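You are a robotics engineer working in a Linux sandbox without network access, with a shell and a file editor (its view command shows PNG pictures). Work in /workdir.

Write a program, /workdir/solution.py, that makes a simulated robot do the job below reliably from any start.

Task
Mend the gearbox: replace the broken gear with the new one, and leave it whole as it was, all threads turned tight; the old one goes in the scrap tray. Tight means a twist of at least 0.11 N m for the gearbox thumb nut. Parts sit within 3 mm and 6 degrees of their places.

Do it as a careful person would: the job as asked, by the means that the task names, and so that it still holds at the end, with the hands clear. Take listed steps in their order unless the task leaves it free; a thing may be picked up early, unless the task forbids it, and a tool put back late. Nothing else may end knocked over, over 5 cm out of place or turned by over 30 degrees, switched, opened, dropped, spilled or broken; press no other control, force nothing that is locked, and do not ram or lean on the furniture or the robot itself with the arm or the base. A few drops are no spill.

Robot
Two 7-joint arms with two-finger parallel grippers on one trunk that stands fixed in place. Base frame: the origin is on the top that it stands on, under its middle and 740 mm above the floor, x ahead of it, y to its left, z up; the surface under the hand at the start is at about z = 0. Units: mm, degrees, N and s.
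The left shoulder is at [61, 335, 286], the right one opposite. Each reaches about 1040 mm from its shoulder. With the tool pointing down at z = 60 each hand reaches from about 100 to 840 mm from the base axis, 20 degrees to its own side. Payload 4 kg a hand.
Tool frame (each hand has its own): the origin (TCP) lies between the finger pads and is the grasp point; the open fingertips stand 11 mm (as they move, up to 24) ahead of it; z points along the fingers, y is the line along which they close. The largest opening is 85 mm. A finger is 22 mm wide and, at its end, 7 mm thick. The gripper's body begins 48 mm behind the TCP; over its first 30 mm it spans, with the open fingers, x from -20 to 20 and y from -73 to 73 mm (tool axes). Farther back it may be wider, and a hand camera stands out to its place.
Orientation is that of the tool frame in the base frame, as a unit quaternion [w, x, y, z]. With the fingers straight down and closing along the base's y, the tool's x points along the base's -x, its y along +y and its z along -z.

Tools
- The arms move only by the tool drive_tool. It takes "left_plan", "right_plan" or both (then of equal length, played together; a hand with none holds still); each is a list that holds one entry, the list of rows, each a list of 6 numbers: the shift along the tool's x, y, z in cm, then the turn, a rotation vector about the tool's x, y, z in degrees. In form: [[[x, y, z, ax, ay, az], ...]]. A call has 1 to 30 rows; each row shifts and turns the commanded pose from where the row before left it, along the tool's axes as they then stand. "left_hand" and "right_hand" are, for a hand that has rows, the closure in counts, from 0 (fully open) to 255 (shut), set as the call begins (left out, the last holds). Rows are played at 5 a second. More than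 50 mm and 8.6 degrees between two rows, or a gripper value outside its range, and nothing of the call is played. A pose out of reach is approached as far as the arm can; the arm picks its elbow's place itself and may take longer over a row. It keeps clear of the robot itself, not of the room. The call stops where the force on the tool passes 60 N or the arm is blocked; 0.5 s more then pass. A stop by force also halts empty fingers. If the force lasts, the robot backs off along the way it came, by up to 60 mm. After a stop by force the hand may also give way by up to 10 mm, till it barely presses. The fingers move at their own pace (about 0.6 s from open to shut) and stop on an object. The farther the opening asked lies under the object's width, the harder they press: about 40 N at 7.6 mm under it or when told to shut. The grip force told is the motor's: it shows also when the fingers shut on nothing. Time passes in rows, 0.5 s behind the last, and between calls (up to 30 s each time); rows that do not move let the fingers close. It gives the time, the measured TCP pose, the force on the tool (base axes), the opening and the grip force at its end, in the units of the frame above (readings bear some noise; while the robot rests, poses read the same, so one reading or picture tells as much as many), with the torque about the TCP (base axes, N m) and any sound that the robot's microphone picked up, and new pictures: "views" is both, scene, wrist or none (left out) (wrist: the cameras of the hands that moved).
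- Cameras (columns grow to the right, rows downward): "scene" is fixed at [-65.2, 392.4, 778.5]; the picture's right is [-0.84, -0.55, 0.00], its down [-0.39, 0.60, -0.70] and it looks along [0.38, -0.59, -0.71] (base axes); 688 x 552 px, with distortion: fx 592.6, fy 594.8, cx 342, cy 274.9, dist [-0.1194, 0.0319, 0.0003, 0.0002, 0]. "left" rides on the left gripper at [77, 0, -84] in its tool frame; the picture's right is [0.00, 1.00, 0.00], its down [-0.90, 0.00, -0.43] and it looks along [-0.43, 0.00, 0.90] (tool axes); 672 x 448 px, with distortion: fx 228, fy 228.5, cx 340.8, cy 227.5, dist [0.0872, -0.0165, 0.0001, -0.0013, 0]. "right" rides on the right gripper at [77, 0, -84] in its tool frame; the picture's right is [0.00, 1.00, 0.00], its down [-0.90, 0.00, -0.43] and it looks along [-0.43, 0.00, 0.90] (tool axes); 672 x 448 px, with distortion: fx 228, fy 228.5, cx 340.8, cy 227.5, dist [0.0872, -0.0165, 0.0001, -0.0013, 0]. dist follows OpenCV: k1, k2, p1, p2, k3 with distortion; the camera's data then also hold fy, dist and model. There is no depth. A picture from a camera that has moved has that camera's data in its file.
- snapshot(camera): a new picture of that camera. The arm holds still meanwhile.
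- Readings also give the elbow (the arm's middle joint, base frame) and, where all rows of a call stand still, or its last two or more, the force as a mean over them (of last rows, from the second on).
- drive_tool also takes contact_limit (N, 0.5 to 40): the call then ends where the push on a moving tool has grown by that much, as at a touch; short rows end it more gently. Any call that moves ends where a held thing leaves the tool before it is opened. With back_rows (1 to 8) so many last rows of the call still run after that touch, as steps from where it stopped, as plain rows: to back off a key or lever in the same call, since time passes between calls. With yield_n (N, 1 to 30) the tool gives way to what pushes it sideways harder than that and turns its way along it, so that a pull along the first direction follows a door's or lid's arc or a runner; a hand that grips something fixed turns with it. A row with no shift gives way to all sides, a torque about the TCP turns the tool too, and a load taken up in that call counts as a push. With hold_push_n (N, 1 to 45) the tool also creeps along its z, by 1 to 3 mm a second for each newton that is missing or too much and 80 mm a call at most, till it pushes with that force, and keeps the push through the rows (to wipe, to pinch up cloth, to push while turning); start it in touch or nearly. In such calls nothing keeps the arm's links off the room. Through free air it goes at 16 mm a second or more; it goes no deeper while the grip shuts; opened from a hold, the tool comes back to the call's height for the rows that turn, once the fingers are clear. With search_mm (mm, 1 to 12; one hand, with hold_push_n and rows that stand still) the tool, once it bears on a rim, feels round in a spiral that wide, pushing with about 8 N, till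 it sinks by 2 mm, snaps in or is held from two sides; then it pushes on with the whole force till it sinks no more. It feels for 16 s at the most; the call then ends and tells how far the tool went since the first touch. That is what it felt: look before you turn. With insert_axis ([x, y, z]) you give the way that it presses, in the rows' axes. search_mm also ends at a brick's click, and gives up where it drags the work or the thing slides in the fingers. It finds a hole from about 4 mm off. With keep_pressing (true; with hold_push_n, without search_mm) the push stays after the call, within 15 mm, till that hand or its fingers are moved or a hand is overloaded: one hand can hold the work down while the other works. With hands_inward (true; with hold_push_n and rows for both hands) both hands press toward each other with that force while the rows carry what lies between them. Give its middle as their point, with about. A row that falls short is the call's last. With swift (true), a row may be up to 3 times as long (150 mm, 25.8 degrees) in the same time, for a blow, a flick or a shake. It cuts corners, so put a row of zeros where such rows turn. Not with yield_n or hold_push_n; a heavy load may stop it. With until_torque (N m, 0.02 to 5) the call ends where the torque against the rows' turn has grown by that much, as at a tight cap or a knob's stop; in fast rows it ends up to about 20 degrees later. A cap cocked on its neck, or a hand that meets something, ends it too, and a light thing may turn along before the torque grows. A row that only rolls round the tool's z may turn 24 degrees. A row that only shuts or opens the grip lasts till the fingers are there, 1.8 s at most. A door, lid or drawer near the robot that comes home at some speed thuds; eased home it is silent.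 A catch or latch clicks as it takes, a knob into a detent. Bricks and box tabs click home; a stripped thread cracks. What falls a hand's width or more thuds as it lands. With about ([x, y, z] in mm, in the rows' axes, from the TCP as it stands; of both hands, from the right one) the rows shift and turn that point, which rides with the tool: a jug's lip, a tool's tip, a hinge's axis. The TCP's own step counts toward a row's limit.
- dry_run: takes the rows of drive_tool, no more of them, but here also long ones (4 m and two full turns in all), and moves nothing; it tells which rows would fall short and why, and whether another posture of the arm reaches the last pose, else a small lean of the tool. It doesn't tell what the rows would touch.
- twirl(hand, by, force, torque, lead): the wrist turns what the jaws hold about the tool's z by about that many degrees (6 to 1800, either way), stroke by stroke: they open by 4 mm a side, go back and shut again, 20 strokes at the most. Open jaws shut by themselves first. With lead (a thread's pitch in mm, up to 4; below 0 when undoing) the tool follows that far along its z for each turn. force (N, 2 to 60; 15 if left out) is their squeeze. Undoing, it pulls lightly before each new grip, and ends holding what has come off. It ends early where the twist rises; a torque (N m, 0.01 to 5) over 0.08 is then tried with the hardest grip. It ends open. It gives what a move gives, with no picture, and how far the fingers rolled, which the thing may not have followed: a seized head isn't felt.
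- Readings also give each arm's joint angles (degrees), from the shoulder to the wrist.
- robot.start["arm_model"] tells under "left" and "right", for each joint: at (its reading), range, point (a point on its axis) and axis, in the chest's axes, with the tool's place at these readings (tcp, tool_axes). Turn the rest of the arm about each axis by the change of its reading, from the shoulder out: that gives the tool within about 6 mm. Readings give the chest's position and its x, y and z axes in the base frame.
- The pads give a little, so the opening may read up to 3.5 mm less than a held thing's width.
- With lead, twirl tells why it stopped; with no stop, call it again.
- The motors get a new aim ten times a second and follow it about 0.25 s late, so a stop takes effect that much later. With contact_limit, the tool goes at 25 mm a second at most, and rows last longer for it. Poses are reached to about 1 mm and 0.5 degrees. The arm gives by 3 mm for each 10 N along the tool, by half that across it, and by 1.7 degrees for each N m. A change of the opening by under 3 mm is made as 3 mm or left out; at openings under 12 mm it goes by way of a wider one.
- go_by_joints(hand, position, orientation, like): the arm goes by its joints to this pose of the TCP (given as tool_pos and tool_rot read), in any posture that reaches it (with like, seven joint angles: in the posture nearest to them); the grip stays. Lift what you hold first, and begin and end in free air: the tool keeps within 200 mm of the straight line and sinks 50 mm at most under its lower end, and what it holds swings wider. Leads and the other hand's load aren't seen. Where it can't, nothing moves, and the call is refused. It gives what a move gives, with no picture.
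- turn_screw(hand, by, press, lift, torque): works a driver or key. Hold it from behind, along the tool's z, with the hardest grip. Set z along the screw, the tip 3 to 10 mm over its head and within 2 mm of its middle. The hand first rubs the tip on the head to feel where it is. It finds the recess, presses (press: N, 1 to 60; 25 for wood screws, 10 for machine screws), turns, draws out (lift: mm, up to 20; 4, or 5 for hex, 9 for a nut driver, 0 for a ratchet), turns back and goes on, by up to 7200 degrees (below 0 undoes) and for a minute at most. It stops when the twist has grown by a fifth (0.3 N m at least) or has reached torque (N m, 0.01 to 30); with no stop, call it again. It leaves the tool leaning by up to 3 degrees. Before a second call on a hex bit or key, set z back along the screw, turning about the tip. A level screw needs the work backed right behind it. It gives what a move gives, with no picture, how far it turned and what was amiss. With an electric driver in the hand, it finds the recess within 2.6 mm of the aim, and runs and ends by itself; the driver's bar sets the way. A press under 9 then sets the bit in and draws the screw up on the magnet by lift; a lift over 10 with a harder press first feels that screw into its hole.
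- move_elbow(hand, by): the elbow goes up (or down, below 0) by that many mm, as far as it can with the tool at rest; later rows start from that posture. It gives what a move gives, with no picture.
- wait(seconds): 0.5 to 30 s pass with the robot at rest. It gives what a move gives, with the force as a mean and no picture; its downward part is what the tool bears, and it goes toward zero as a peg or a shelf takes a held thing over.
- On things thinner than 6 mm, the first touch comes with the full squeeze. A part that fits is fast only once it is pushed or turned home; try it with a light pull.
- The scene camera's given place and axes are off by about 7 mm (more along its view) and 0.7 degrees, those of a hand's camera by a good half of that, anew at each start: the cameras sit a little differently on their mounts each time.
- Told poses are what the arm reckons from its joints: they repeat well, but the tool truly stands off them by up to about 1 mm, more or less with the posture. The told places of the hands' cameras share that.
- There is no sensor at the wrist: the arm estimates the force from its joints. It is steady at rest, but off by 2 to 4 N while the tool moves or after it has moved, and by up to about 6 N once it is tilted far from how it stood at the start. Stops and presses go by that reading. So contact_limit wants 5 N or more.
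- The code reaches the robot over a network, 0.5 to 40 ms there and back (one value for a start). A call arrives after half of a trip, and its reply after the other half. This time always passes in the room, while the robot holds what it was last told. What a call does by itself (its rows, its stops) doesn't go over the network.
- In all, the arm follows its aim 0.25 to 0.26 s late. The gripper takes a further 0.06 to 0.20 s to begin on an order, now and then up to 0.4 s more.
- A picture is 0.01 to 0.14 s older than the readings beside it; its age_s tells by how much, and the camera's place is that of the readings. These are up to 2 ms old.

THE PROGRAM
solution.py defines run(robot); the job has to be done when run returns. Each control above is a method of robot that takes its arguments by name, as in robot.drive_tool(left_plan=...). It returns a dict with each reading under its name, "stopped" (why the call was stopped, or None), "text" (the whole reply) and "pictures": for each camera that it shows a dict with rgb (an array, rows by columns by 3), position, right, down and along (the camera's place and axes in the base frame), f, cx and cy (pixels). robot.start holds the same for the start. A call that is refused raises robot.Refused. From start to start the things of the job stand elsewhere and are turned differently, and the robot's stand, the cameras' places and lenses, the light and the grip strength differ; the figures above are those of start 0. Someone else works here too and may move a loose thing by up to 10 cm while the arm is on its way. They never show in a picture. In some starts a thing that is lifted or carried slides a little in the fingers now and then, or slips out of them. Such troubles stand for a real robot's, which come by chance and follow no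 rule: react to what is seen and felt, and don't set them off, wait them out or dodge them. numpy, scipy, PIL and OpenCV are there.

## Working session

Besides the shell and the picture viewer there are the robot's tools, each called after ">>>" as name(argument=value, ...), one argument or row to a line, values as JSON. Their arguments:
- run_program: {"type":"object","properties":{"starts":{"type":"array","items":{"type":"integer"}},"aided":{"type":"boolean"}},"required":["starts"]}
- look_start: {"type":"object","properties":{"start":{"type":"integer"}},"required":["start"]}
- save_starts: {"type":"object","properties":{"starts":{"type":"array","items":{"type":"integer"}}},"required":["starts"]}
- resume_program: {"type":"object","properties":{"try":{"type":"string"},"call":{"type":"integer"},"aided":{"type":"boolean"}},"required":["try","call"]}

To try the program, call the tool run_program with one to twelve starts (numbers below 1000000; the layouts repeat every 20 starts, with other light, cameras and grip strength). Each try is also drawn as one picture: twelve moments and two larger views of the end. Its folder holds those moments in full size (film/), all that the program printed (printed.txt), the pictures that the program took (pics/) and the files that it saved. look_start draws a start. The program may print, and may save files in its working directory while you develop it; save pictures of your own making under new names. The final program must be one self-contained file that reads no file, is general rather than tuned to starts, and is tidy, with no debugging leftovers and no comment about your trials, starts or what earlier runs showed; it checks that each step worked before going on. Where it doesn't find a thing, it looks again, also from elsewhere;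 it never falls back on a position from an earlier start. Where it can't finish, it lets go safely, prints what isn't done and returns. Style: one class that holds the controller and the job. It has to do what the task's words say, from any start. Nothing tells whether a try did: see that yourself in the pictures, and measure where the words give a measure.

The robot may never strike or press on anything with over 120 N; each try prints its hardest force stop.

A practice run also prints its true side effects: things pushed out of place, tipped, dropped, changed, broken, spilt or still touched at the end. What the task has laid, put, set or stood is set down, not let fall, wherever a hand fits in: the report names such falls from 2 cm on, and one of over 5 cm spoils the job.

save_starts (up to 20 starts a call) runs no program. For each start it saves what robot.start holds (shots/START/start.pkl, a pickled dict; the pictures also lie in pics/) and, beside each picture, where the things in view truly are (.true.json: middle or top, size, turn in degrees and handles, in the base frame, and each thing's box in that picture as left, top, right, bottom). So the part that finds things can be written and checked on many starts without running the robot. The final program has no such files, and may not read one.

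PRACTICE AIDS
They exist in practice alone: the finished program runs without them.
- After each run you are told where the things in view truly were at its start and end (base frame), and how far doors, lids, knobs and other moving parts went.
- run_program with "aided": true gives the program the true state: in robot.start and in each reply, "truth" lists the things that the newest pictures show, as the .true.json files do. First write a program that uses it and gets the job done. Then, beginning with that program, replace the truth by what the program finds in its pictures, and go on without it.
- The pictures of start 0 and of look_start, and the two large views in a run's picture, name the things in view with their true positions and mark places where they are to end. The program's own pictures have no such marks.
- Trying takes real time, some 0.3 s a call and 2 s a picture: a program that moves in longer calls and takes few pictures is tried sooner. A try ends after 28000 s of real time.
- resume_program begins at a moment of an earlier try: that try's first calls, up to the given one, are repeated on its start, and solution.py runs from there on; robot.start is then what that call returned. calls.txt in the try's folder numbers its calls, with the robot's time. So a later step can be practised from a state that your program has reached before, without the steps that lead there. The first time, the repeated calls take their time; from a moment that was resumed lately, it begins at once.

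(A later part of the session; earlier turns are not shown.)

```bash
cd /workdir; cat dev/mk.sh; wc -l dev/part_vision.py dev/part_job.py; cat dev/part_job.py
```

```text
#!/bin/bash
# mk.sh [extra]: development build;  mk.sh final: the program alone
cd /workdir/dev
if [ "$1" = final ]; then cat part_vision.py part_job.py > ../solution.py
else cat part_vision.py part_job.py part_dev.py $1 > ../solution.py; fi
cat part_vision.py part_job.py > full.py
python3 -c "import full"
  481 dev/part_vision.py
  884 dev/part_job.py
 1365 total


def locate_gearbox(views):
    """The gearbox's pose, judged by its top plate and what sits on that; None if it isn't seen."""
    found = [(0.15, None)]
    for place, rot in colour_spots(views, PARTS["top plate"], np.full(TABLE.shape[:2], 50.0), True)[:6]:
        for way in (0, 180):
            box = at_height((place, rot @ turn(UP * way)), 0)
            parts = [PARTS[name] for name in ("top plate", "handwheel", *NUTS)]
            found.append((np.mean([max(slide([view], part, seat_in(box, part), 12)[0] for view in views)
                                   for part in parts]), box))
    return best(found)[1]


def seat_in(box, part):
    return placed(box, np.array(part.seat)), box[1]


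def calibrate(views, box):
    """Fit one camera's mounting error and the gearbox's pose to views from all round the gearbox."""
    wheel, plate = PARTS["handwheel"], PARTS["top plate"]
    place, rot = seat_in(box, wheel)
    seen = []
    for view in views:
        guess = best(slide([view], wheel, (place + UP * z, rot), 16) for z in range(-10, 11, 5))[1]
        seen.append(fit([view], wheel, guess, [5, 5, 5, 0.3, 0.3, 0.1])[1][0] - UP * place[2])
    mixing = np.vstack([np.c_[LEVEL[:, :2], -view.axes] for view in views])
    solved = np.linalg.lstsq(mixing, np.concatenate(seen), rcond=None)[0]
    views[0].error[:3] += solved[2:]
    hub = np.r_[solved[:2], plate.seat[2]]
    guess = best(slide(views, plate, (hub - r[:, 0] * wheel.seat[0], r), 3)
                 for r in (turn(UP * a) @ rot for a in range(-5, 6)))[1]
    score, pose = fit(views, plate, guess, [9, 9, 0.01, 0.01, 0.01, 9], mount=[4, 4, 6, 0.5, 0.5, 0.5])
    return score, at_height(pose, 0)


# ---------------------------------------------------------------- room on the table

def cells(points):
    index = np.round((points[:, :2] - TABLE[0, 0, :2]) / CELL).astype(int)
    return tuple(np.clip(index, 0, np.array(TABLE.shape[:2]) - 1).T)


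def footprint(points):
    hull = cv2.convexHull(np.column_stack(cells(points)[::-1]).astype(np.int32))
    return cv2.fillConvexPoly(np.zeros(TABLE.shape[:2]), hull, 1)


def widened(heights, margin):
    size = 2 * round(margin / CELL) + 1
    return cv2.dilate(heights, cv2.getStructuringElement(cv2.MORPH_ELLIPSE, (size, size)))


def headroom(heights, points):
    return (points[:, 2] - heights[cells(points)]).min()


def hand_points(opening):
    """Points all over the gripper, its camera and the wrist (tool frame)."""
    housing = CAMERA + [(x, y, z) for x in (-22, 22) for y in (-45, 45) for z in (-14, 14)]
    wrist = np.array([(x, y, z) for x in (-45, 45) for y in (-45, 45) for z in (-120, -260)])
    share = np.linspace(0, 0.5, 4)[:, None, None, None]
    return np.vstack([(share * block[:, None] + (1 - share) * block).reshape(-1, 3)
                      for block in [*hand_blocks(opening), housing, wrist]])


def clutter_heights(views, known):
    """Guessed heights of what is neither bare table nor known: the wider a thing, the taller."""
    bare = np.max([sample(likeness(cv2.GaussianBlur(view.chroma, (0, 0), 1.5), BEIGE)
                          * view.clear[..., 1] * (view.busy < 0.05 ** 2), project(view, TABLE))
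                   for view in views], 0) > 0.5
    taken = ~ndimage.binary_opening(bare, iterations=2) & (widened(known, 15) == 0)
    depth = ndimage.distance_transform_edt(ndimage.binary_opening(taken, iterations=3)) * CELL
    return np.minimum(20 * (depth > 0) + 2 * depth, 270)


# ---------------------------------------------------------------- the robot and the job

class GearboxMender:
    """Works with one hand at a time. A step that goes wrong raises RuntimeError and is tried
    again; a thing that is nowhere to be seen raises LookupError and ends the job."""

    def __init__(self, robot):
        self.robot = robot
        self.reply = robot.start
        self.troubles = (RuntimeError, robot.Refused)
        self.heard = ""
        self.aims = {}  # commanded pose of each hand
        for self.hand in SIDE:
            self.aim = self.measured()
        self.hands = ["right", "left"]  # in order of preference
        self.mount_errors = {hand: np.zeros(6) for hand in SIDE}
        self.whites = {}
        self.boxes = {}  # the gearbox's pose, as each hand sees it
        self.clutter = np.zeros(TABLE.shape[:2])
        self.places = {}  # where each thing that isn't held was last
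        self.doubtful = set()  # things that may lie in any way
        self.held, self.hold = None, None  # the part in the hand and its pose in the tool frame

    # ------------------------------------------------------------ moving

    @property
    def aim(self):
        return self.aims[self.hand]

    @aim.setter
    def aim(self, pose):
        self.aims[self.hand] = pose

    def read(self, name):
        return self.reply[f"{self.hand}_{name}"]

    def measured(self):
        rot = Rotation.from_quat(np.roll(self.read("tool_rot"), -1)).as_matrix()
        return np.array(self.read("tool_pos"), float), rot

    def foot(self, hand):
        return np.array([60.0, 330.0 * SIDE[hand], 0.0])

    def reaches(self, hand, place):
        distance = apart(place, self.foot(hand))
        return (distance > REACH[0]) & (distance < REACH[1])

    def bearing(self, place):
        return heading(place - self.foot(self.hand))

    def roll(self, tool):
        """The wrist's turn at a pose; it can't pass through 0."""
        return (yaw_of(tool[1]) - self.bearing(tool[0])) % 360

    def possible(self, tool):
        """Whether a pose suits the wrist and keeps the camera off the trunk. A tool that leans far
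        has to point away from its arm, or the elbow comes down."""
        fingers = turn(-UP * self.bearing(tool[0])) @ tool[1][:, 2]
        return (18 < self.roll(tool) < 342 and apart(placed(tool, CAMERA), [0, 0]) > 125
                and (fingers[2] < -0.7 or fingers[0] > 0.55))

    def yaws(self, place):
        """The yaws that the tool can have at a place, the easiest first."""
        yaws = SIDE[self.hand] * 90 + np.array(sorted(range(-180, 180, 15), key=abs))
        return [yaw for yaw in yaws if self.possible((place, pointing(yaw)))] or [yaws[0]]

    def drive(self, rows, opening=None, **options):
        """Play rows, keeping track of the commanded pose. Tells whether they ran to their end."""
        if opening is not None:
            options[f"{self.hand}_hand"] = round(255 * (1 - opening / OPEN))
        for first in range(0, len(rows), 30):
            batch, start = rows[first:first + 30], self.aim[0]
            self.reply = self.robot.drive_tool(**{f"{self.hand}_plan": [batch]}, **options)
            self.heard += "".join(self.reply["text"].split("heard:")[1:])
            for row in batch:
                self.aim = after_row(self.aim, row)
            stopped = self.reply["stopped"]
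            if stopped and "row's line" in stopped:
                way = unit(self.aim[0] - start)
                self.aim = start + way * ((self.measured()[0] - start) @ way), self.aim[1]
            elif stopped or "search_mm" in options:
                self.aim = self.measured()
            if self.held and (self.read("grip_width") < 8 or "left the tool" in (stopped or "")):
                self.doubtful.add(self.held)
                self.mark_released()
                raise RuntimeError("it slipped out of the fingers")
            if stopped:
                return False
        return True

    def rows(self, poses, step, swing=8):
        """Rows from the commanded pose through other poses, rounded as the robot rounds them."""
        rows, now = [], self.aim
        for pose in poses:
            shift, rot = relative(now, pose)
            count = int(max(np.linalg.norm(shift) / step, np.linalg.norm(turn_of(rot)) / swing)) + 1
            for left in range(count, 0, -1):
                shift, rot = relative(now, pose)
                rows.append([*np.round(shift / 10 / left, 2).tolist(),
                             *np.round(turn_of(rot) / left, 1).tolist()])
                now = after_row(now, rows[-1])
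        return rows

    def move(self, *poses, step=40, opening=None):
        """Go through poses in free air and make sure that the hand has arrived."""
        for _ in range(3):
            if not self.drive(self.rows(poses, step), opening):
                break
            shift, rot = relative(poses[-1], self.measured())
            if abs(shift).max() < 2.5 and abs(turn_of(rot)).max() < 1.5:
                return
            self.aim, poses = self.measured(), poses[-1:]
        raise RuntimeError("the hand did not get where it should")

    def touch(self, pose, step=3, force=7):
        """Go straight to a pose, unless something is felt. Tells how far the hand is from it then."""
        self.drive(self.rows([pose], step), contact_limit=force)
        return np.linalg.norm(self.aim[0] - pose[0])

    def settle(self):
        """Shake the joints' friction out with a fading wiggle, then take up what error is left."""
        goal = self.aim
        swings = [np.array([0.03] * 3 + [0.1] * 3) * n * (-1) ** n for n in (0, 5, 4, 3, 2, 1, 0)]
        self.drive(np.diff(swings, axis=0).round(2).tolist())
        error = self.measured()[0] - goal[0]
        if abs(error).max() > 1:
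            self.aim = goal[0] + error * (abs(error) > 0.7), goal[1]
            self.move(goal)

    def course(self, goal):
        """Poses that lead to a goal, or to just above it, as low as is safe and with the tool
        upright on the way. They keep clear of the loose things wherever those may have been put."""
        ends, way = (self.aim, goal), goal[0] - self.aim[0]
        yaws = [self.roll(end) + self.bearing(end[0]) for end in ends]
        first, last = (turn_of(pointing(yaw).T @ end[1]) for yaw, end in zip(yaws, ends))
        legs = 0.01 + np.array([np.linalg.norm(first) / 7.5,
                                max(np.linalg.norm(way) / 20, abs(yaws[1] - yaws[0]) / 7.5),
                                np.linalg.norm(last) / 7.5])
        heights = np.maximum(widened(self.heights(), 10), 2 * PARTS["new gear"].half)
        points = np.vstack([hand_points(OPEN), hand_points(SHUT), self.load()])
        poses, needs = [], []
        for along in np.linspace(0, legs.sum(), int(legs.sum()) + 2):
            righted, share, leant = np.clip((along - legs.cumsum()) / legs + 1, 0, 1).round(6)
            place = self.aim[0] + share * way
            out = (place - self.foot(self.hand)) * [1, 1, 0]
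            place = place + unit(out) * max(0, REACH[0] - np.linalg.norm(out)) * (0 < share < 1)
            lean = turn((1 - righted) * first + leant * last)
            poses.append((place, pointing(np.interp(share, [0, 1], yaws)) @ lean))
            needs.append(place[2] + max(0, 12 - headroom(heights, placed(poses[-1], points))))
        return [at_height(pose, np.max(needs - 17 * abs(np.arange(len(needs)) - i)))
                for i, pose in enumerate(poses)]

    def in_reach(self, poses):
        rows = self.rows(poses, 400, 90)
        return len(rows) <= 30 and f"{self.hand} hand would fall short" not in self.robot.dry_run(
            **{f"{self.hand}_plan": [rows]})

    def travel(self, goal, opening=None):
        """Rise clear of everything and go to a goal, or to just above it."""
        poses = self.course(goal)
        if not self.in_reach(poses[:-1:len(poses) // 12 + 1] + poses[-1:]):
            raise RuntimeError("the place is out of reach")
        if poses[0][0][2] > self.aim[0][2] + 1:
            self.move(poses[0], step=8 if self.held else 20)
        self.move(*poses[1:], step=28, opening=opening)

    def roomiest(self, tools, opening, without=None):
        """Of some tool poses, the first that leaves the most room round the hand and is in reach."""
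        maps = [widened(self.heights(without), margin) for margin in (0, 3, 8, 15)]
        points = np.vstack([hand_points(opening), self.load()])

        def crowding(tool):
            return [round(max(0, -headroom(heights, placed(tool, points))) / 3) for heights in maps]

        for tool in sorted(filter(self.possible, tools), key=crowding):
            poses = self.course(tool)
            if self.in_reach(poses[:-1:len(poses) // 12 + 1] + [poses[-1], tool]):
                return tool
        self.hands.reverse()
        raise RuntimeError("this hand cannot get at it")

    def reset_arm(self):
        """Rise, then go by the joints to the usual posture: elbow up, hand over the table."""
        side = SIDE[self.hand]
        self.drive(self.rows([at_height(self.aim, max(320, self.aim[0][2]))], 30), OPEN)
        if self.measured()[0][2] < 280:
            self.aim = self.measured()
            self.stand_ready()
        goal = np.array([280.0, 170 * side, 320]), pointing(0)
        posture = [-side * self.bearing(goal[0]), 20, 0, 95, 0, 65, -side * (self.roll(goal) - 180)]
        self.reply = self.robot.go_by_joints(
            hand=self.hand, position=goal[0].tolist(), like=[float(a) for a in posture],
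            orientation=np.roll(Rotation.from_matrix(goal[1]).as_quat(), 1).tolist())
        self.aim = goal

    def stand_ready(self):
        side = SIDE[self.hand]
        self.travel((np.array([330, 170 * side, 330]), pointing(90 * side)))

    def retire(self):
        self.stand_ready()
        self.travel((np.array([450, 440 * SIDE[self.hand], 380]), self.aim[1]), OPEN)

    def use(self, hand):
        if hand != self.hand:
            self.retire()
            self.hand = hand
            self.stand_ready()

    # ------------------------------------------------------------ looking

    def look(self):
        picture = self.robot.snapshot(camera=self.hand)["pictures"][self.hand]
        view = make_view(picture, self.measured(), self.read("grip_width"),
                         self.mount_errors[self.hand])
        if self.hand not in self.whites:
            table = sample(view.chroma, project(view, TABLE[40:120, 110:270]))
            self.whites[self.hand] = np.median(table, axis=(0, 1))
        view.chroma -= self.whites[self.hand]
        return view

    def look_at(self, place, z, aside=0):
        """A view with the open hand over a place, turned aside from its easiest yaw."""
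        out = (place - self.foot(self.hand)) * [1, 1, 0]
        place = self.foot(self.hand) + unit(out) * np.clip(np.linalg.norm(out), *REACH) + UP * z
        yaws = self.yaws(place)
        yaws = sorted(yaws, key=lambda yaw: abs(yaw - yaws[0] - aside))[:5]
        self.travel(self.roomiest([(place, pointing(yaw)) for yaw in yaws], OPEN), OPEN)
< truncated lines 316-574 >
...t(rot[:, 1] * [1, 1, 0])
        elif z < 25 and abs(along) < 200 and abs(aside) < 88:
            shift = (np.copysign(105, aside) - aside) * box[1][:, 1]
        else:
            return False
        above = place + UP * (fingertip(SHUT) - 12)
        tool = self.roomiest([(above, pointing(yaw)) for yaw in self.yaws(place)], SHUT, name)
        self.travel(tool, SHUT)
        self.touch(tool)
        self.drive(self.rows([(self.aim[0] + shift, self.aim[1])], 2), hold_push_n=8)
        self.aim = at_height(self.aim, self.measured()[0][2])
        self.places[name] = place + shift, rot
        self.doubtful.add(name)
        return True

    def turn_over(self):
        """Pass the held plate to the other hand, which takes it from its other face."""
        name, hold, part = self.held, self.hold, PARTS[self.held]
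        keeper, helper = sorted(SIDE, key=lambda hand: hand != self.hand)
        self.travel((np.array([400, part.hold * SIDE[keeper], 300]), pointing(90 * SIDE[keeper], 90)))
        plate = compose(self.measured(), hold)
        tool = compose(self.aim, ([np.copysign(50, hold[0][0]), 0, 2 * hold[0][2] - 5], FLIP))
        self.hand, self.held = helper, None
        try:
            self.travel(compose(tool, (-50 * UP, LEVEL)), part.opening)
            self.touch(tool, 4, 10)
            self.places[name] = plate
            self.close_on(name, part.width)
            keeper, helper, hold = helper, keeper, self.hold
        finally:
            self.places.pop(name, None)
            self.hand, self.held = helper, None
            self.drive([STILL] * 3 + [[0, 0, -2, 0, 0, 0]] * 5, part.opening)
            self.retire()
            self.hand, self.held, self.hold = keeper, name, hold

    def fetch(self, name, *next_places):
        """Take a part, wherever and however it lies, so that it hangs upright in the fingers."""
        pose = self.find(name, *next_places)
        if self.seated(name, 9):
            self.take_off(name)
        elif name == "top plate" and self.pull_clear(name):
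            raise RuntimeError("it had to be pulled clear first")
        else:
            self.pick_up(name)
        if name == "top plate" and tilt_of(pose[1]) > 90:
            self.turn_over()
            raise RuntimeError("it had to be turned over first")
        self.demand_straight_hold()

    def check_hold(self):
        """Look whether the held part has moved in the fingers, and if so note where it is now.
        One picture only tells how far it went across the line of sight: a little is put down to
        the closing fingers, which push it sideways, and more to its sliding down."""
        part, view = PARTS[self.held], self.look()
        place, rot = compose(view.tool, self.hold)
        x, y, z = view.tool[1].T
        across = unit(np.cross(y, place - camera(view)[0]))
        pads, found = placed(view.tool, 18 * UP), []
        for tip in (turn(y * angle) for angle in range(-48, 49, 12)):
            guess = pads + tip @ (place - pads), tip @ rot
            if not part.stretch:
                guess = guess[0], spin([view], part, guess, 3)[1][1]
            guess = slide([view], part, guess, 8, np.array([across, y / 6]))[1]
            score, seen = fit([view], part, guess, [2, 1, 2, 1, 3, 3], view.tool[1])
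            found.append((score * (1 if np.allclose(tip, LEVEL) else 0.9), seen))
        score, seen = best(found)
        if score < 0.7 * part.sure:
            return False
        moved = (seen[0] - place) @ across
        if tilt_of(rot.T @ seen[1]) > 4:
            self.hold = relative(view.tool, seen)
            self.hold[0][1] = 0
        elif abs(moved) > 0.8:
            way = z if moved > 1.8 else x
            self.hold = relative(view.tool, (place + way * moved / (way @ across), rot))
        return True

    def held_lean(self):
        """The tool's lean at which the held part is upright."""
        axis = self.hold[1][:, 2]
        return np.degrees(np.arctan2(axis[0], -axis[2]))

    def carrying(self, place, yaw):
        """The tool pose that has the held part's middle at a place, as upright as can be."""
        rot = pointing(yaw, np.clip(self.held_lean(), *LEAN))
        return place - rot @ self.hold[0], rot

    def carrying_yaws(self, pose):
        """The yaws at which the held part may be put somewhere; only a long one has to line up."""
        if PARTS[self.held].stretch:
            return yaw_of(pose[1] @ self.hold[1].T) + np.array([0, 180])
        return self.yaws(pose[0])

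    def set_down(self, spots):
        """Set the held part down by touch, at one of some poses on what it is to stand on."""
        width = self.read("grip_width")
        opening = min(OPEN, width + 18)
        points = np.vstack([self.load(), *hand_blocks(width)])
        tools = [self.carrying(spot[0], yaw) for spot in spots for yaw in self.carrying_yaws(spot)]
        tool = self.roomiest([at_height(t, spots[0][0][2] - (points @ t[1][2]).min()) for t in tools],
                             opening)
        self.travel(tool)
        early = self.touch(at_height(tool, tool[0][2] - 12)) - 12
        if not -11 < early < 9:
            self.note_obstacle(self.load())
            self.check_hold()
            raise RuntimeError("it did not touch down where it should")
        if abs(self.held_lean()) > 12:
            self.doubtful.add(self.held)
        self.release(opening)

    def free_spots(self, name, taken):
        """Poses on the table with room round a part, near its seat and in both hands' reach; best first."""
        part = PARTS[name]
        room = ndimage.distance_transform_edt(~taken) * CELL - part.radius
        aloof = ndimage.distance_transform_edt(self.clutter < 40) * CELL
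        merit = (np.minimum(room, 45) + 0.1 * np.minimum(aloof, 120)
                 - 0.06 * apart(TABLE, self.seat(name)[0])
                 - 1000 * ~(self.reaches("left", TABLE) & self.reaches("right", TABLE)))
        if name == self.held and self.held_lean() > 40:
            merit -= 0.2 * abs(apart(TABLE, self.foot(self.hand)) - LEANING_REACH)
        found = []
        for angle in range(-60, 91, 30) if part.stretch else [0]:
            rot = self.boxes[self.hand][1] @ turn(UP * angle)
            tightest = np.min([ndimage.shift(room, rot[:2, 0] * d / CELL, order=0)
                               for d in np.linspace(-1.1, 1.1, 9) * part.stretch], 0)
            total = merit + 2 * np.minimum(tightest, 20) - abs(angle) / 30
            for _ in range(8):
                cell = np.unravel_index(total.argmax(), total.shape)
                found.append((total[cell], (TABLE[cell], rot)))
                total[apart(TABLE, TABLE[cell]) < 40] = -np.inf
        return [pose for _, pose in sorted(found, key=lambda result: -result[0])[:8]]

    def park(self):
        """Set the held part down on the table, keeping room for the top plate while that is on."""
        taken = (self.heights() > 0) | (apart(TABLE, [0, 0]) < 110)
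        if self.held != "top plate" and self.seated("top plate", 9):
            plate = self.free_spots("top plate", taken)[0]
            taken |= footprint(placed(plate, PARTS["top plate"].edges[:, :3])) > 0
        self.set_down(self.free_spots(self.held, taken))

    # ------------------------------------------------------------ nuts and handwheel

    def stroke(self, way, advance, axis=0.0):
        """Rows that let the fingers act, then turn by three quarters (way 1 tightens) and advance.
        axis is where the nut is along the tool's x."""
        x, y, _ = np.round((LEVEL - turn(UP * way * 23))[:, 0] * axis / 10, 2).tolist()
        return [STILL] * 3 + [[x, y, way * 0.01 * (i < advance * 10), 0, 0, way * 23] for i in range(12)]

    def held_by_thread(self):
        """Pull lightly on the gripped nut. If it stays where it is, ease off again."""
        z = self.measured()[0][2]
        pull = round((z + 3.5 - self.aim[0][2]) / 10, 2)
        self.drive([[0, 0, -pull, 0, 0, 0], STILL])
        if self.measured()[0][2] > z + 1.7:
            return False
        self.drive([[0, 0, pull, 0, 0, 0]])
        return True

    def unscrew(self):
        """Undo the nut between the open fingers; it ends up in them."""
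        for _ in range(16):
            self.drive(self.stroke(-1, 0.8), SHUT)
            if not self.held_by_thread():
                return
            self.drive(self.stroke(1, 0), 32)
        self.release(32)
        raise RuntimeError("it does not come off its stud")

    def twist(self):
        """Turn the nut on with the hardest grip and tell the torque that this takes. The reading
        drifts as the arm moves, so it is compared with the one just after letting go."""
        drops = []
        for _ in range(10):
            self.drive([STILL] * 3 + [[0, 0, 0, 0, 0, 6]] * 2, SHUT)
            wound = self.read("wrist_torque")[2]
            self.drive([STILL], 32)
            drops.append(wound - self.read("wrist_torque")[2])
        self.drive([[0, 0, 0, 0, 0, -20]] * 6)
        return np.mean(drops)

    def screw_on(self, name):
        """Run down and tighten the held nut, which rests on its stud."""
        home, axis = self.seat(name)[0] + UP * (PARTS[name].hold + 0.3), self.hold[0][0]
        self.drive([[0, 0, 0.1, 0, 0, 0]] + self.stroke(1, 0.8, axis), 17)
        if not self.held_by_thread():
            self.drive([STILL], SHUT)
            self.doubtful.add(name)
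            raise RuntimeError("the thread did not take")
        self.mark_released()
        self.places[name] = self.seat(name)
        self.drive(self.stroke(-1, 0, axis), 32)
        self.move((home + UP * 3.5, pointing(yaw_of(self.aim[1]))))
        self.settle()
        for strokes in range(2, 15):
            self.drive(self.stroke(1, np.clip(self.aim[0][2] - home[2], 0, 0.8)), 17)
            self.drive(self.stroke(-1, 0), 32)
            twist = self.twist() if strokes >= 9 else 0
            if twist > TIGHT:
                print(f"{name}: tight at {twist:.2f} N m")
                return
        raise RuntimeError("it does not get tight")

    def press_home(self, name):
        """Push the handwheel onto its shaft with the shut fingers till it snaps in."""
        tool = self.seat(name)[0] + UP * (6 + fingertip(SHUT)), self.aim[1]
        self.travel(tool, SHUT)
        self.touch(at_height(tool, tool[0][2] - 6))
        for force in (25, 45):
            self.drive([STILL] * 10, hold_push_n=force)
        self.drive([[0, 0, -3.5, 0, 0, 0]])
        self.aim = at_height(self.aim, self.measured()[0][2])
        if "snap" not in self.heard:
            raise RuntimeError("it did not snap in")

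    # ------------------------------------------------------------ the job

    def strip(self, name):
        self.fetch(name)
        self.park()
        self.find(name)

    def scrap(self, name):
        tray = self.find("scrap tray")
        self.fetch(name, tray[0])
        self.set_down([at_height(tray, 4)])
        tray = self.find("scrap tray")
        if radial(PARTS["scrap tray"], relative(tray, self.find(name))[0]) > 25:
            raise RuntimeError("it is not in the tray")

    def mount(self, name):
        self.fetch(name, self.seat(name)[0])
        part, place = PARTS[name], self.seat(name)[0]
        yaw = self.bearing(place) - 24 if name in NUTS else self.carrying_yaws(self.seat(name))[0]
        self.travel(self.carrying(place, yaw))
        if not self.check_hold():
            self.doubtful.add(name)
            raise RuntimeError("it does not hang in the fingers as it should")
        self.demand_straight_hold()
        tool = self.carrying(place, yaw)
        self.move(at_height(tool, self.aim[0][2]))
        self.settle()
        self.heard = ""
        self.insert(tool, 7.5 if name in NUTS else 4)
        if name in NUTS:
            self.screw_on(name)
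        self.release(part.opening)
        if name == "handwheel":
            self.press_home(name)
        self.find(name)
        if not self.seated(name, 4.5):
            raise RuntimeError("it does not sit in its place")

    def demand_straight_hold(self):
        """A nut has to hang straight and well between the pads; other parts nearly upright."""
        lean, aside = abs(self.held_lean()), abs(self.hold[0][0])
        if lean > 12 or self.held in NUTS and (lean > 4 or aside > 6):
            raise RuntimeError("it has to be set down and taken anew")

    def insert(self, tool, slack):
        """Lower the held part onto its shaft or stud, feeling for the way where it catches."""
        below = at_height(tool, tool[0][2] - 4)
        if self.touch(below) < slack + 4:
            return
        self.drive([STILL] * 3, hold_push_n=8, search_mm=5)
        if self.touch(at_height(self.aim, below[0][2])) < slack + 4:
            return
        if "gear" in self.held:
            self.drive([[0, 0, 0, 0, 0, a] for a in [2] * 3 + [-2] * 6 + [2] * 3], hold_push_n=5)
            self.aim = at_height(self.aim, self.measured()[0][2])
            if self.touch(at_height(self.aim, below[0][2])) < slack + 4:
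                return
        self.doubtful.add(self.held)
        raise RuntimeError("it does not go down into its place")

    def persist(self, step, name):
        """Try a step till it works; what a failed try leaves in the hand is set down first."""
        self.hands = ["right", "left"]
        for tries in range(14):
            try:
                if self.held:
                    self.park()
                if tries:
                    self.reset_arm()
                return step(name)
            except self.troubles as trouble:
                print(f"{name}: {trouble}")
        raise RuntimeError(f"too many tries with the {name}")

    def withdraw(self):
        """Set down whatever is still held, right here if need be, and take the hand away."""
        try:
            if self.held:
                self.park()
        except self.troubles:
            if self.held:
                self.touch(at_height(self.aim, 0))
        self.release(min(OPEN, self.read("grip_width") + 18))
        self.retire()

    def mend(self):
        covers = ["handwheel", *NUTS, "top plate", "yellow gear"]
        steps = ([(self.strip, name) for name in covers] + [(self.scrap, "broken gear")]
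                 + [(self.mount, name) for name in ["new gear", *reversed(covers)]])
        try:
            self.survey()
            while steps:
                self.persist(*steps[0])
                steps.pop(0)
            print("The gearbox is mended and the broken gear is in the scrap tray.")
        except (LookupError, *self.troubles) as trouble:
            print(f"Stopped, as {trouble}. Not done:",
                  ", ".join(f"{step.__name__} {name}" for step, name in steps))
        try:
            self.withdraw()
        except self.troubles as trouble:
            print(f"The hand is not clear, as {trouble}.")


def run(robot):
    GearboxMender(robot).mend()
```

```bash
cd /workdir; sed -n 314,578p dev/part_job.py
```

```text
        """Views that between them show all of the table."""
        for hand in sorted(SIDE, key=lambda hand: hand != self.hand):
            self.use(hand)
            yield from self.views_from(
                (np.array([x, y * SIDE[hand], 0]), 300, aside * SIDE[hand])
                for x, y, aside in ((280, 150, 0), (300, 260, -90), (380, 40, 90), (250, 0, 0)))

    def heights(self, without=None, clutter=True):
        """The height of what stands on each cell of the table."""
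        heights = self.clutter * clutter
        if self.boxes:
            x, y, _ = np.moveaxis(relative(self.boxes[self.hand], (TABLE, LEVEL))[0], -1, 0)
            for middle, length, width, top in GEARBOX:
                heights = np.maximum(heights, top * ((abs(x - middle) < length) & (abs(y) < width)))
        for name, pose in self.places.items():
            if name != without:
                points = placed(pose, PARTS[name].edges[:, :3])
                tops = footprint(points) * points[:, 2].max()
                if name == "scrap tray":
                    tops[radial(PARTS[name], relative(pose, (TABLE, LEVEL))[0]) < 45] = 4
                heights = np.maximum(heights, tops)
        return heights

    def seat(self, name):
        return seat_in(self.boxes[self.hand], PARTS[name])

    def seated(self, name, slack):
        """Whether a part was last seen on its shaft or stud, within slack of the bottom."""
        place, seat = self.places[name][0], self.seat(name)[0]
        return apart(place, seat) < 3 and abs(place[2] - seat[2]) < slack

    def spot(self, views, name, allowed):
        """The best (score, pose) of a loose thing that isn't one of its look-alikes."""
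        part, floor = PARTS[name], self.heights(name, clutter=False) * (name != "scrap tray")
        for other, (place, _) in self.places.items():
            twin = PARTS[other]
            if other != name and twin.colour == part.colour:
                allowed = allowed & ((apart(TABLE, place) > twin.radius + 8)
                                     | (floor > place[2] + twin.half + 3))
        tumbled = name in self.doubtful and part.seat is not None
        score, pose = locate(views, part, floor, allowed, tumbled)
        if score and tumbled and name in NUTS and abs(pose[1][2, 2]) > 0.9:
            collar_up = np.mean([shows_collar(view, pose[0]) for view in views]) > 0.5
            if collar_up == (pose[1][2, 2] > 0):
                pose = pose[0], pose[1] @ FLIP
        if tumbled and name == "top plate":
            rival, upturned = locate(views, UPTURNED_PLATE, floor, allowed, tumbled)
            if rival > score:
                return rival, (upturned[0], upturned[1] @ FLIP)
        return score, pose

    def inspect(self, name, place):
        """The pose of a thing as seen from close above a place; None if it isn't near there."""
        part, doubtful = PARTS[name], name in self.doubtful
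        z = max(80 if doubtful else 125, place[2] + 50) + 0.7 * part.stretch
        views = [self.look_at(place, z, aside) for aside in ((110, -110, 0) if doubtful else (0,))]
        found = [(part.sure, None)]
        if part.seat and apart(place, self.seat(name)[0]) < 40:
            seat = self.seat(name)
            guess = best(spin(views, part, at_height(seat, seat[0][2] + z), 0) for z in (0, 2, 4, 6))[1]
            score, pose = fit(views, part, guess, [0.3, 0.3, 3, 0.1, 0.1, 1])
            if score > part.sure and pose[1][:, 0] @ seat[1][:, 0] > -0.9:
                lift = pose[0][2] - seat[0][2]
                found.append((1.15 * score, at_height(seat, seat[0][2] + lift * (lift > 3.5))))
        if doubtful or len(found) == 1:
            found.append(self.spot(views, name, apart(TABLE, place) < 140))
        return best(found)[1]

    def sightings(self, name):
        """Places where a thing may be, seen from higher up: round where it was, then anywhere."""
        last = [self.places[name][0]] if name in self.places else []
        views = self.views_from((place, 220, aside) for place in last for aside in (0, 110, -110))
        allowed = np.ones(TABLE.shape[:2], bool)
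        for view in chain(views, self.overviews()):
            score, pose = self.spot([view], name, allowed)
            if score > 0.4 * PARTS[name].sure:
                yield pose[0]
                allowed &= apart(TABLE, pose[0]) > 15

    def find(self, name, *next_places):
        """Note where a thing is. It is looked at by a hand that reaches it, and next_places too."""
        last = [self.places[name][0]] * 2 if name in self.places else []
        for place in chain(last, self.sightings(name)):
            for _ in range(3):
                self.use(min(self.hands, key=lambda hand: [not self.reaches(hand, p)
                                                           for p in (place, *next_places)]))
                pose = self.inspect(name, place)
                if pose is None:
                    break
                if apart(pose[0], place) < (25 if name in self.doubtful else 10):
                    self.places[name] = pose
                    if tilt_of(pose[1]) < 5:
                        self.doubtful.discard(name)
                    return pose
                self.doubtful.add(name)
                place = pose[0]
            self.doubtful.add(name)
        raise LookupError(f"the {name} is nowhere to be seen")

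    def survey(self):
        """Find the gearbox and what lies round it, and calibrate both cameras on the gearbox."""
        views = []
        for self.hand in SIDE:
            self.reset_arm()
            views.append(self.look())
        self.use("left")
        box, more = locate_gearbox(views), self.overviews()
        while box is None:
            views.append(next(more, None))
            if views[-1] is None:
                raise LookupError("the gearbox is nowhere to be seen")
            box = locate_gearbox(views[-1:])
        self.boxes = dict.fromkeys(SIDE, box)
        fitted = [name for name in PARTS if name not in ("new gear", "scrap tray")]
        self.places = {name: self.seat(name) for name in fitted}
        for name in ("new gear", "scrap tray"):
            score, pose = self.spot(views, name, self.heights() == 0)
            if score > PARTS[name].sure:
                self.places[name] = pose
        self.clutter = clutter_heights(views, self.heights())
        for hand in SIDE:
            self.use(hand)
            views += self.measure_gearbox()
        self.places.update({name: self.seat(name) for name in fitted})
        for name in ("new gear", "scrap tray"):
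            if name not in self.places:
                self.find(name)
        self.clutter = clutter_heights(views, self.heights(clutter=False))

    def measure_gearbox(self):
        """Calibrate the camera in use on the gearbox; returns the views that it took."""
        views, box = [], self.boxes[self.hand]
        for shift in (0, 25):
            for roll, z, ahead in ((310, 140, -20), (220, 140, -30), (220, 120, 40),
                                   (130, 140, -20), (40, 140, -30)):
                rot = pointing(self.bearing(box[0]) + roll + shift)
                self.travel((box[0] + ahead * rot[:, 0] + UP * (z + shift), rot))
                views.append(self.look())
            self.mount_errors[self.hand][:] = 0
            score, self.boxes[self.hand] = calibrate(views[-5:], box)
            if score > PARTS["top plate"].sure:
                return views
        raise LookupError("the gearbox cannot be measured")

    # ------------------------------------------------------------ taking and setting down

    def load(self):
        """Points of the held part (tool frame)."""
        return placed(self.hold, PARTS[self.held].edges[:, :3]) if self.held else np.zeros((0, 3))

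    def mark_released(self):
        self.places[self.held] = compose(self.measured(), self.hold)
        self.held = None

    def release(self, opening):
        if self.held:
            self.mark_released()
        self.drive([STILL], opening)

    def note_obstacle(self, points):
        """Remember that the lowest of some points (tool frame) may have met something."""
        points = placed(self.measured(), points)
        points = points[points[:, 2] < points[:, 2].min() + 8]
        np.maximum.at(self.clutter, cells(points), points[:, 2])

    def grasps(self, name):
        """Tool poses from which a part can be taken as it lies, and its width between the pads.
        One that has tumbled is taken across its rim, so that leaning the tool turns it back up."""
        part, (place, rot) = PARTS[name], self.places[name]
        tilt, toward = tilt_of(rot), heading(rot[:, 2])
        if part.stretch and tilt > 90:
            tilt, rot = 180 - tilt, rot @ FLIP
        if tilt < 55 or part.stretch:
            frame = turn(unit(np.cross(UP, rot[:, 2])) * tilt * (tilt > 4))
            yaws = heading(rot[:, 0]) + np.array([180, 0]) if part.stretch else self.yaws(place)
            rots = [frame @ pointing(yaw) for yaw in yaws]
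            depth, width = part.hold, part.width
        else:
            ring = part.rings[part.rings[:, 1].argmax()]
            place = place + rot[:, 2] * ring[2:].mean()
            ways = self.yaws(place) if tilt > 170 else [toward]
            rots = [pointing(way + 180, LEAN[0]) for way in ways]
            rots += [pointing(toward + 180), pointing(toward)]
            depth, width = fingertip(2 * part.radius) - 11, 2 * part.radius
        floor = self.places[name][0][2] - resting(part, rot)
        fingers = np.vstack(hand_blocks(width))
        along = (0, 40, -40, 75, -75) if part.stretch else (0, 5, -5)
        tools = [(place + r @ [x, y, -depth], r) for y in (0, 5, -5) for x in along for r in rots]
        return [(p + UP * max(0, floor + 1.5 - placed((p, r), fingers)[:, 2].min()), r)
                for p, r in tools], width

    def close_on(self, name, width):
        """Shut the fingers on a part, which that centres between them."""
        self.drive([STILL], SHUT)
        part = PARTS[name]
        if abs(self.read("grip_width") - width) > 1 + 0.06 * width:
            self.doubtful.add(name)
            self.release(min(OPEN, width + 18))
            raise RuntimeError("the fingers did not close on it as they should")
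        offset, rot = relative(self.measured(), self.places.pop(name))
        if part.stretch:
            rot = pointing(0 if rot[0, 0] < 0 else 180).T
        self.held, self.hold = name, (offset * [1, 0, 1], rot)

    def pick_up(self, name):
        part, pose = PARTS[name], self.places[name]
        tools, width = self.grasps(name)
        opening = min(OPEN, width + part.opening - part.width)
        tool = self.roomiest(tools, opening, name)
        near = compose(tool, (-30 * UP, LEVEL))
        self.travel(near, opening)
        blocked = self.touch(near, 5, 10) > 2
        if not blocked:
            view = self.look()
            score, seen = fit([view], part, slide([view], part, pose, 4)[1], [2, 2, 0.1, 0.1, 0.1, 1])
            if score < 0.7 * part.sure or apart(seen[0], pose[0]) > 4:
                raise RuntimeError("it is no longer where it was")
            shift = (seen[0] - pose[0]) / 2
            self.places[name] = pose[0] + shift, pose[1]
            blocked = self.touch((tool[0] + shift, tool[1]), 4, 10) > 3
        if blocked:
            self.note_obstacle(hand_points(opening))
            self.doubtful.add(name)
            raise RuntimeError("something is in the fingers' way")
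        self.settle()
        self.close_on(name, width)

    def take_off(self, name):
        """Take a part off its shaft or stud."""
        part, place = PARTS[name], self.places[name][0]
        yaw = yaw_of(self.seat(name)[1] @ pointing(0)) + 180 * (self.hand == "right")
        tool = place + UP * part.hold, pointing(self.bearing(place) + 60 if name in NUTS else yaw)
        self.travel(tool, part.opening)
        if self.touch(tool, 5, 10) > 3:
            self.doubtful.add(name)
            raise RuntimeError("something is in the fingers' way")
        self.settle()
        if name in NUTS:
            self.unscrew()
            self.places[name] = compose(self.measured(), (UP * part.hold, pointing(0)))
        self.close_on(name, part.width)
        self.move(at_height(self.aim, self.aim[0][2] + 16), step=2)

    def pull_clear(self, name):
        """If the plate leans on something or lies against the gearbox, slide it away from there
        with the shut fingers on top of it. Tells whether it did."""
        box, (place, rot) = self.boxes[self.hand], self.places[name]
        along, aside, z = relative(box, (place, rot))[0]
        if z < 25 and abs(rot[2, 1]) > 0.2:
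            shift = -np.copysign(35, rot[2, 1]) * unit(rot[:, 1] * [1, 1, 0])
        elif z < 25 and abs(along) < 200 and abs(aside) < 88:
            shift = (np.copysign(105, aside) - aside) * box[1][:, 1]
        else:
            return False
        above = place + UP * (fingertip(SHUT) - 12)
        tool = self.roomiest([(above, pointing(yaw)) for yaw in self.yaws(place)], SHUT, name)
        self.travel(tool, SHUT)
        self.touch(tool)
        self.drive(self.rows([(self.aim[0] + shift, self.aim[1])], 2), hold_push_n=8)
        self.aim = at_height(self.aim, self.measured()[0][2])
        self.places[name] = place + shift, rot
        self.doubtful.add(name)
        return True

    def turn_over(self):
```

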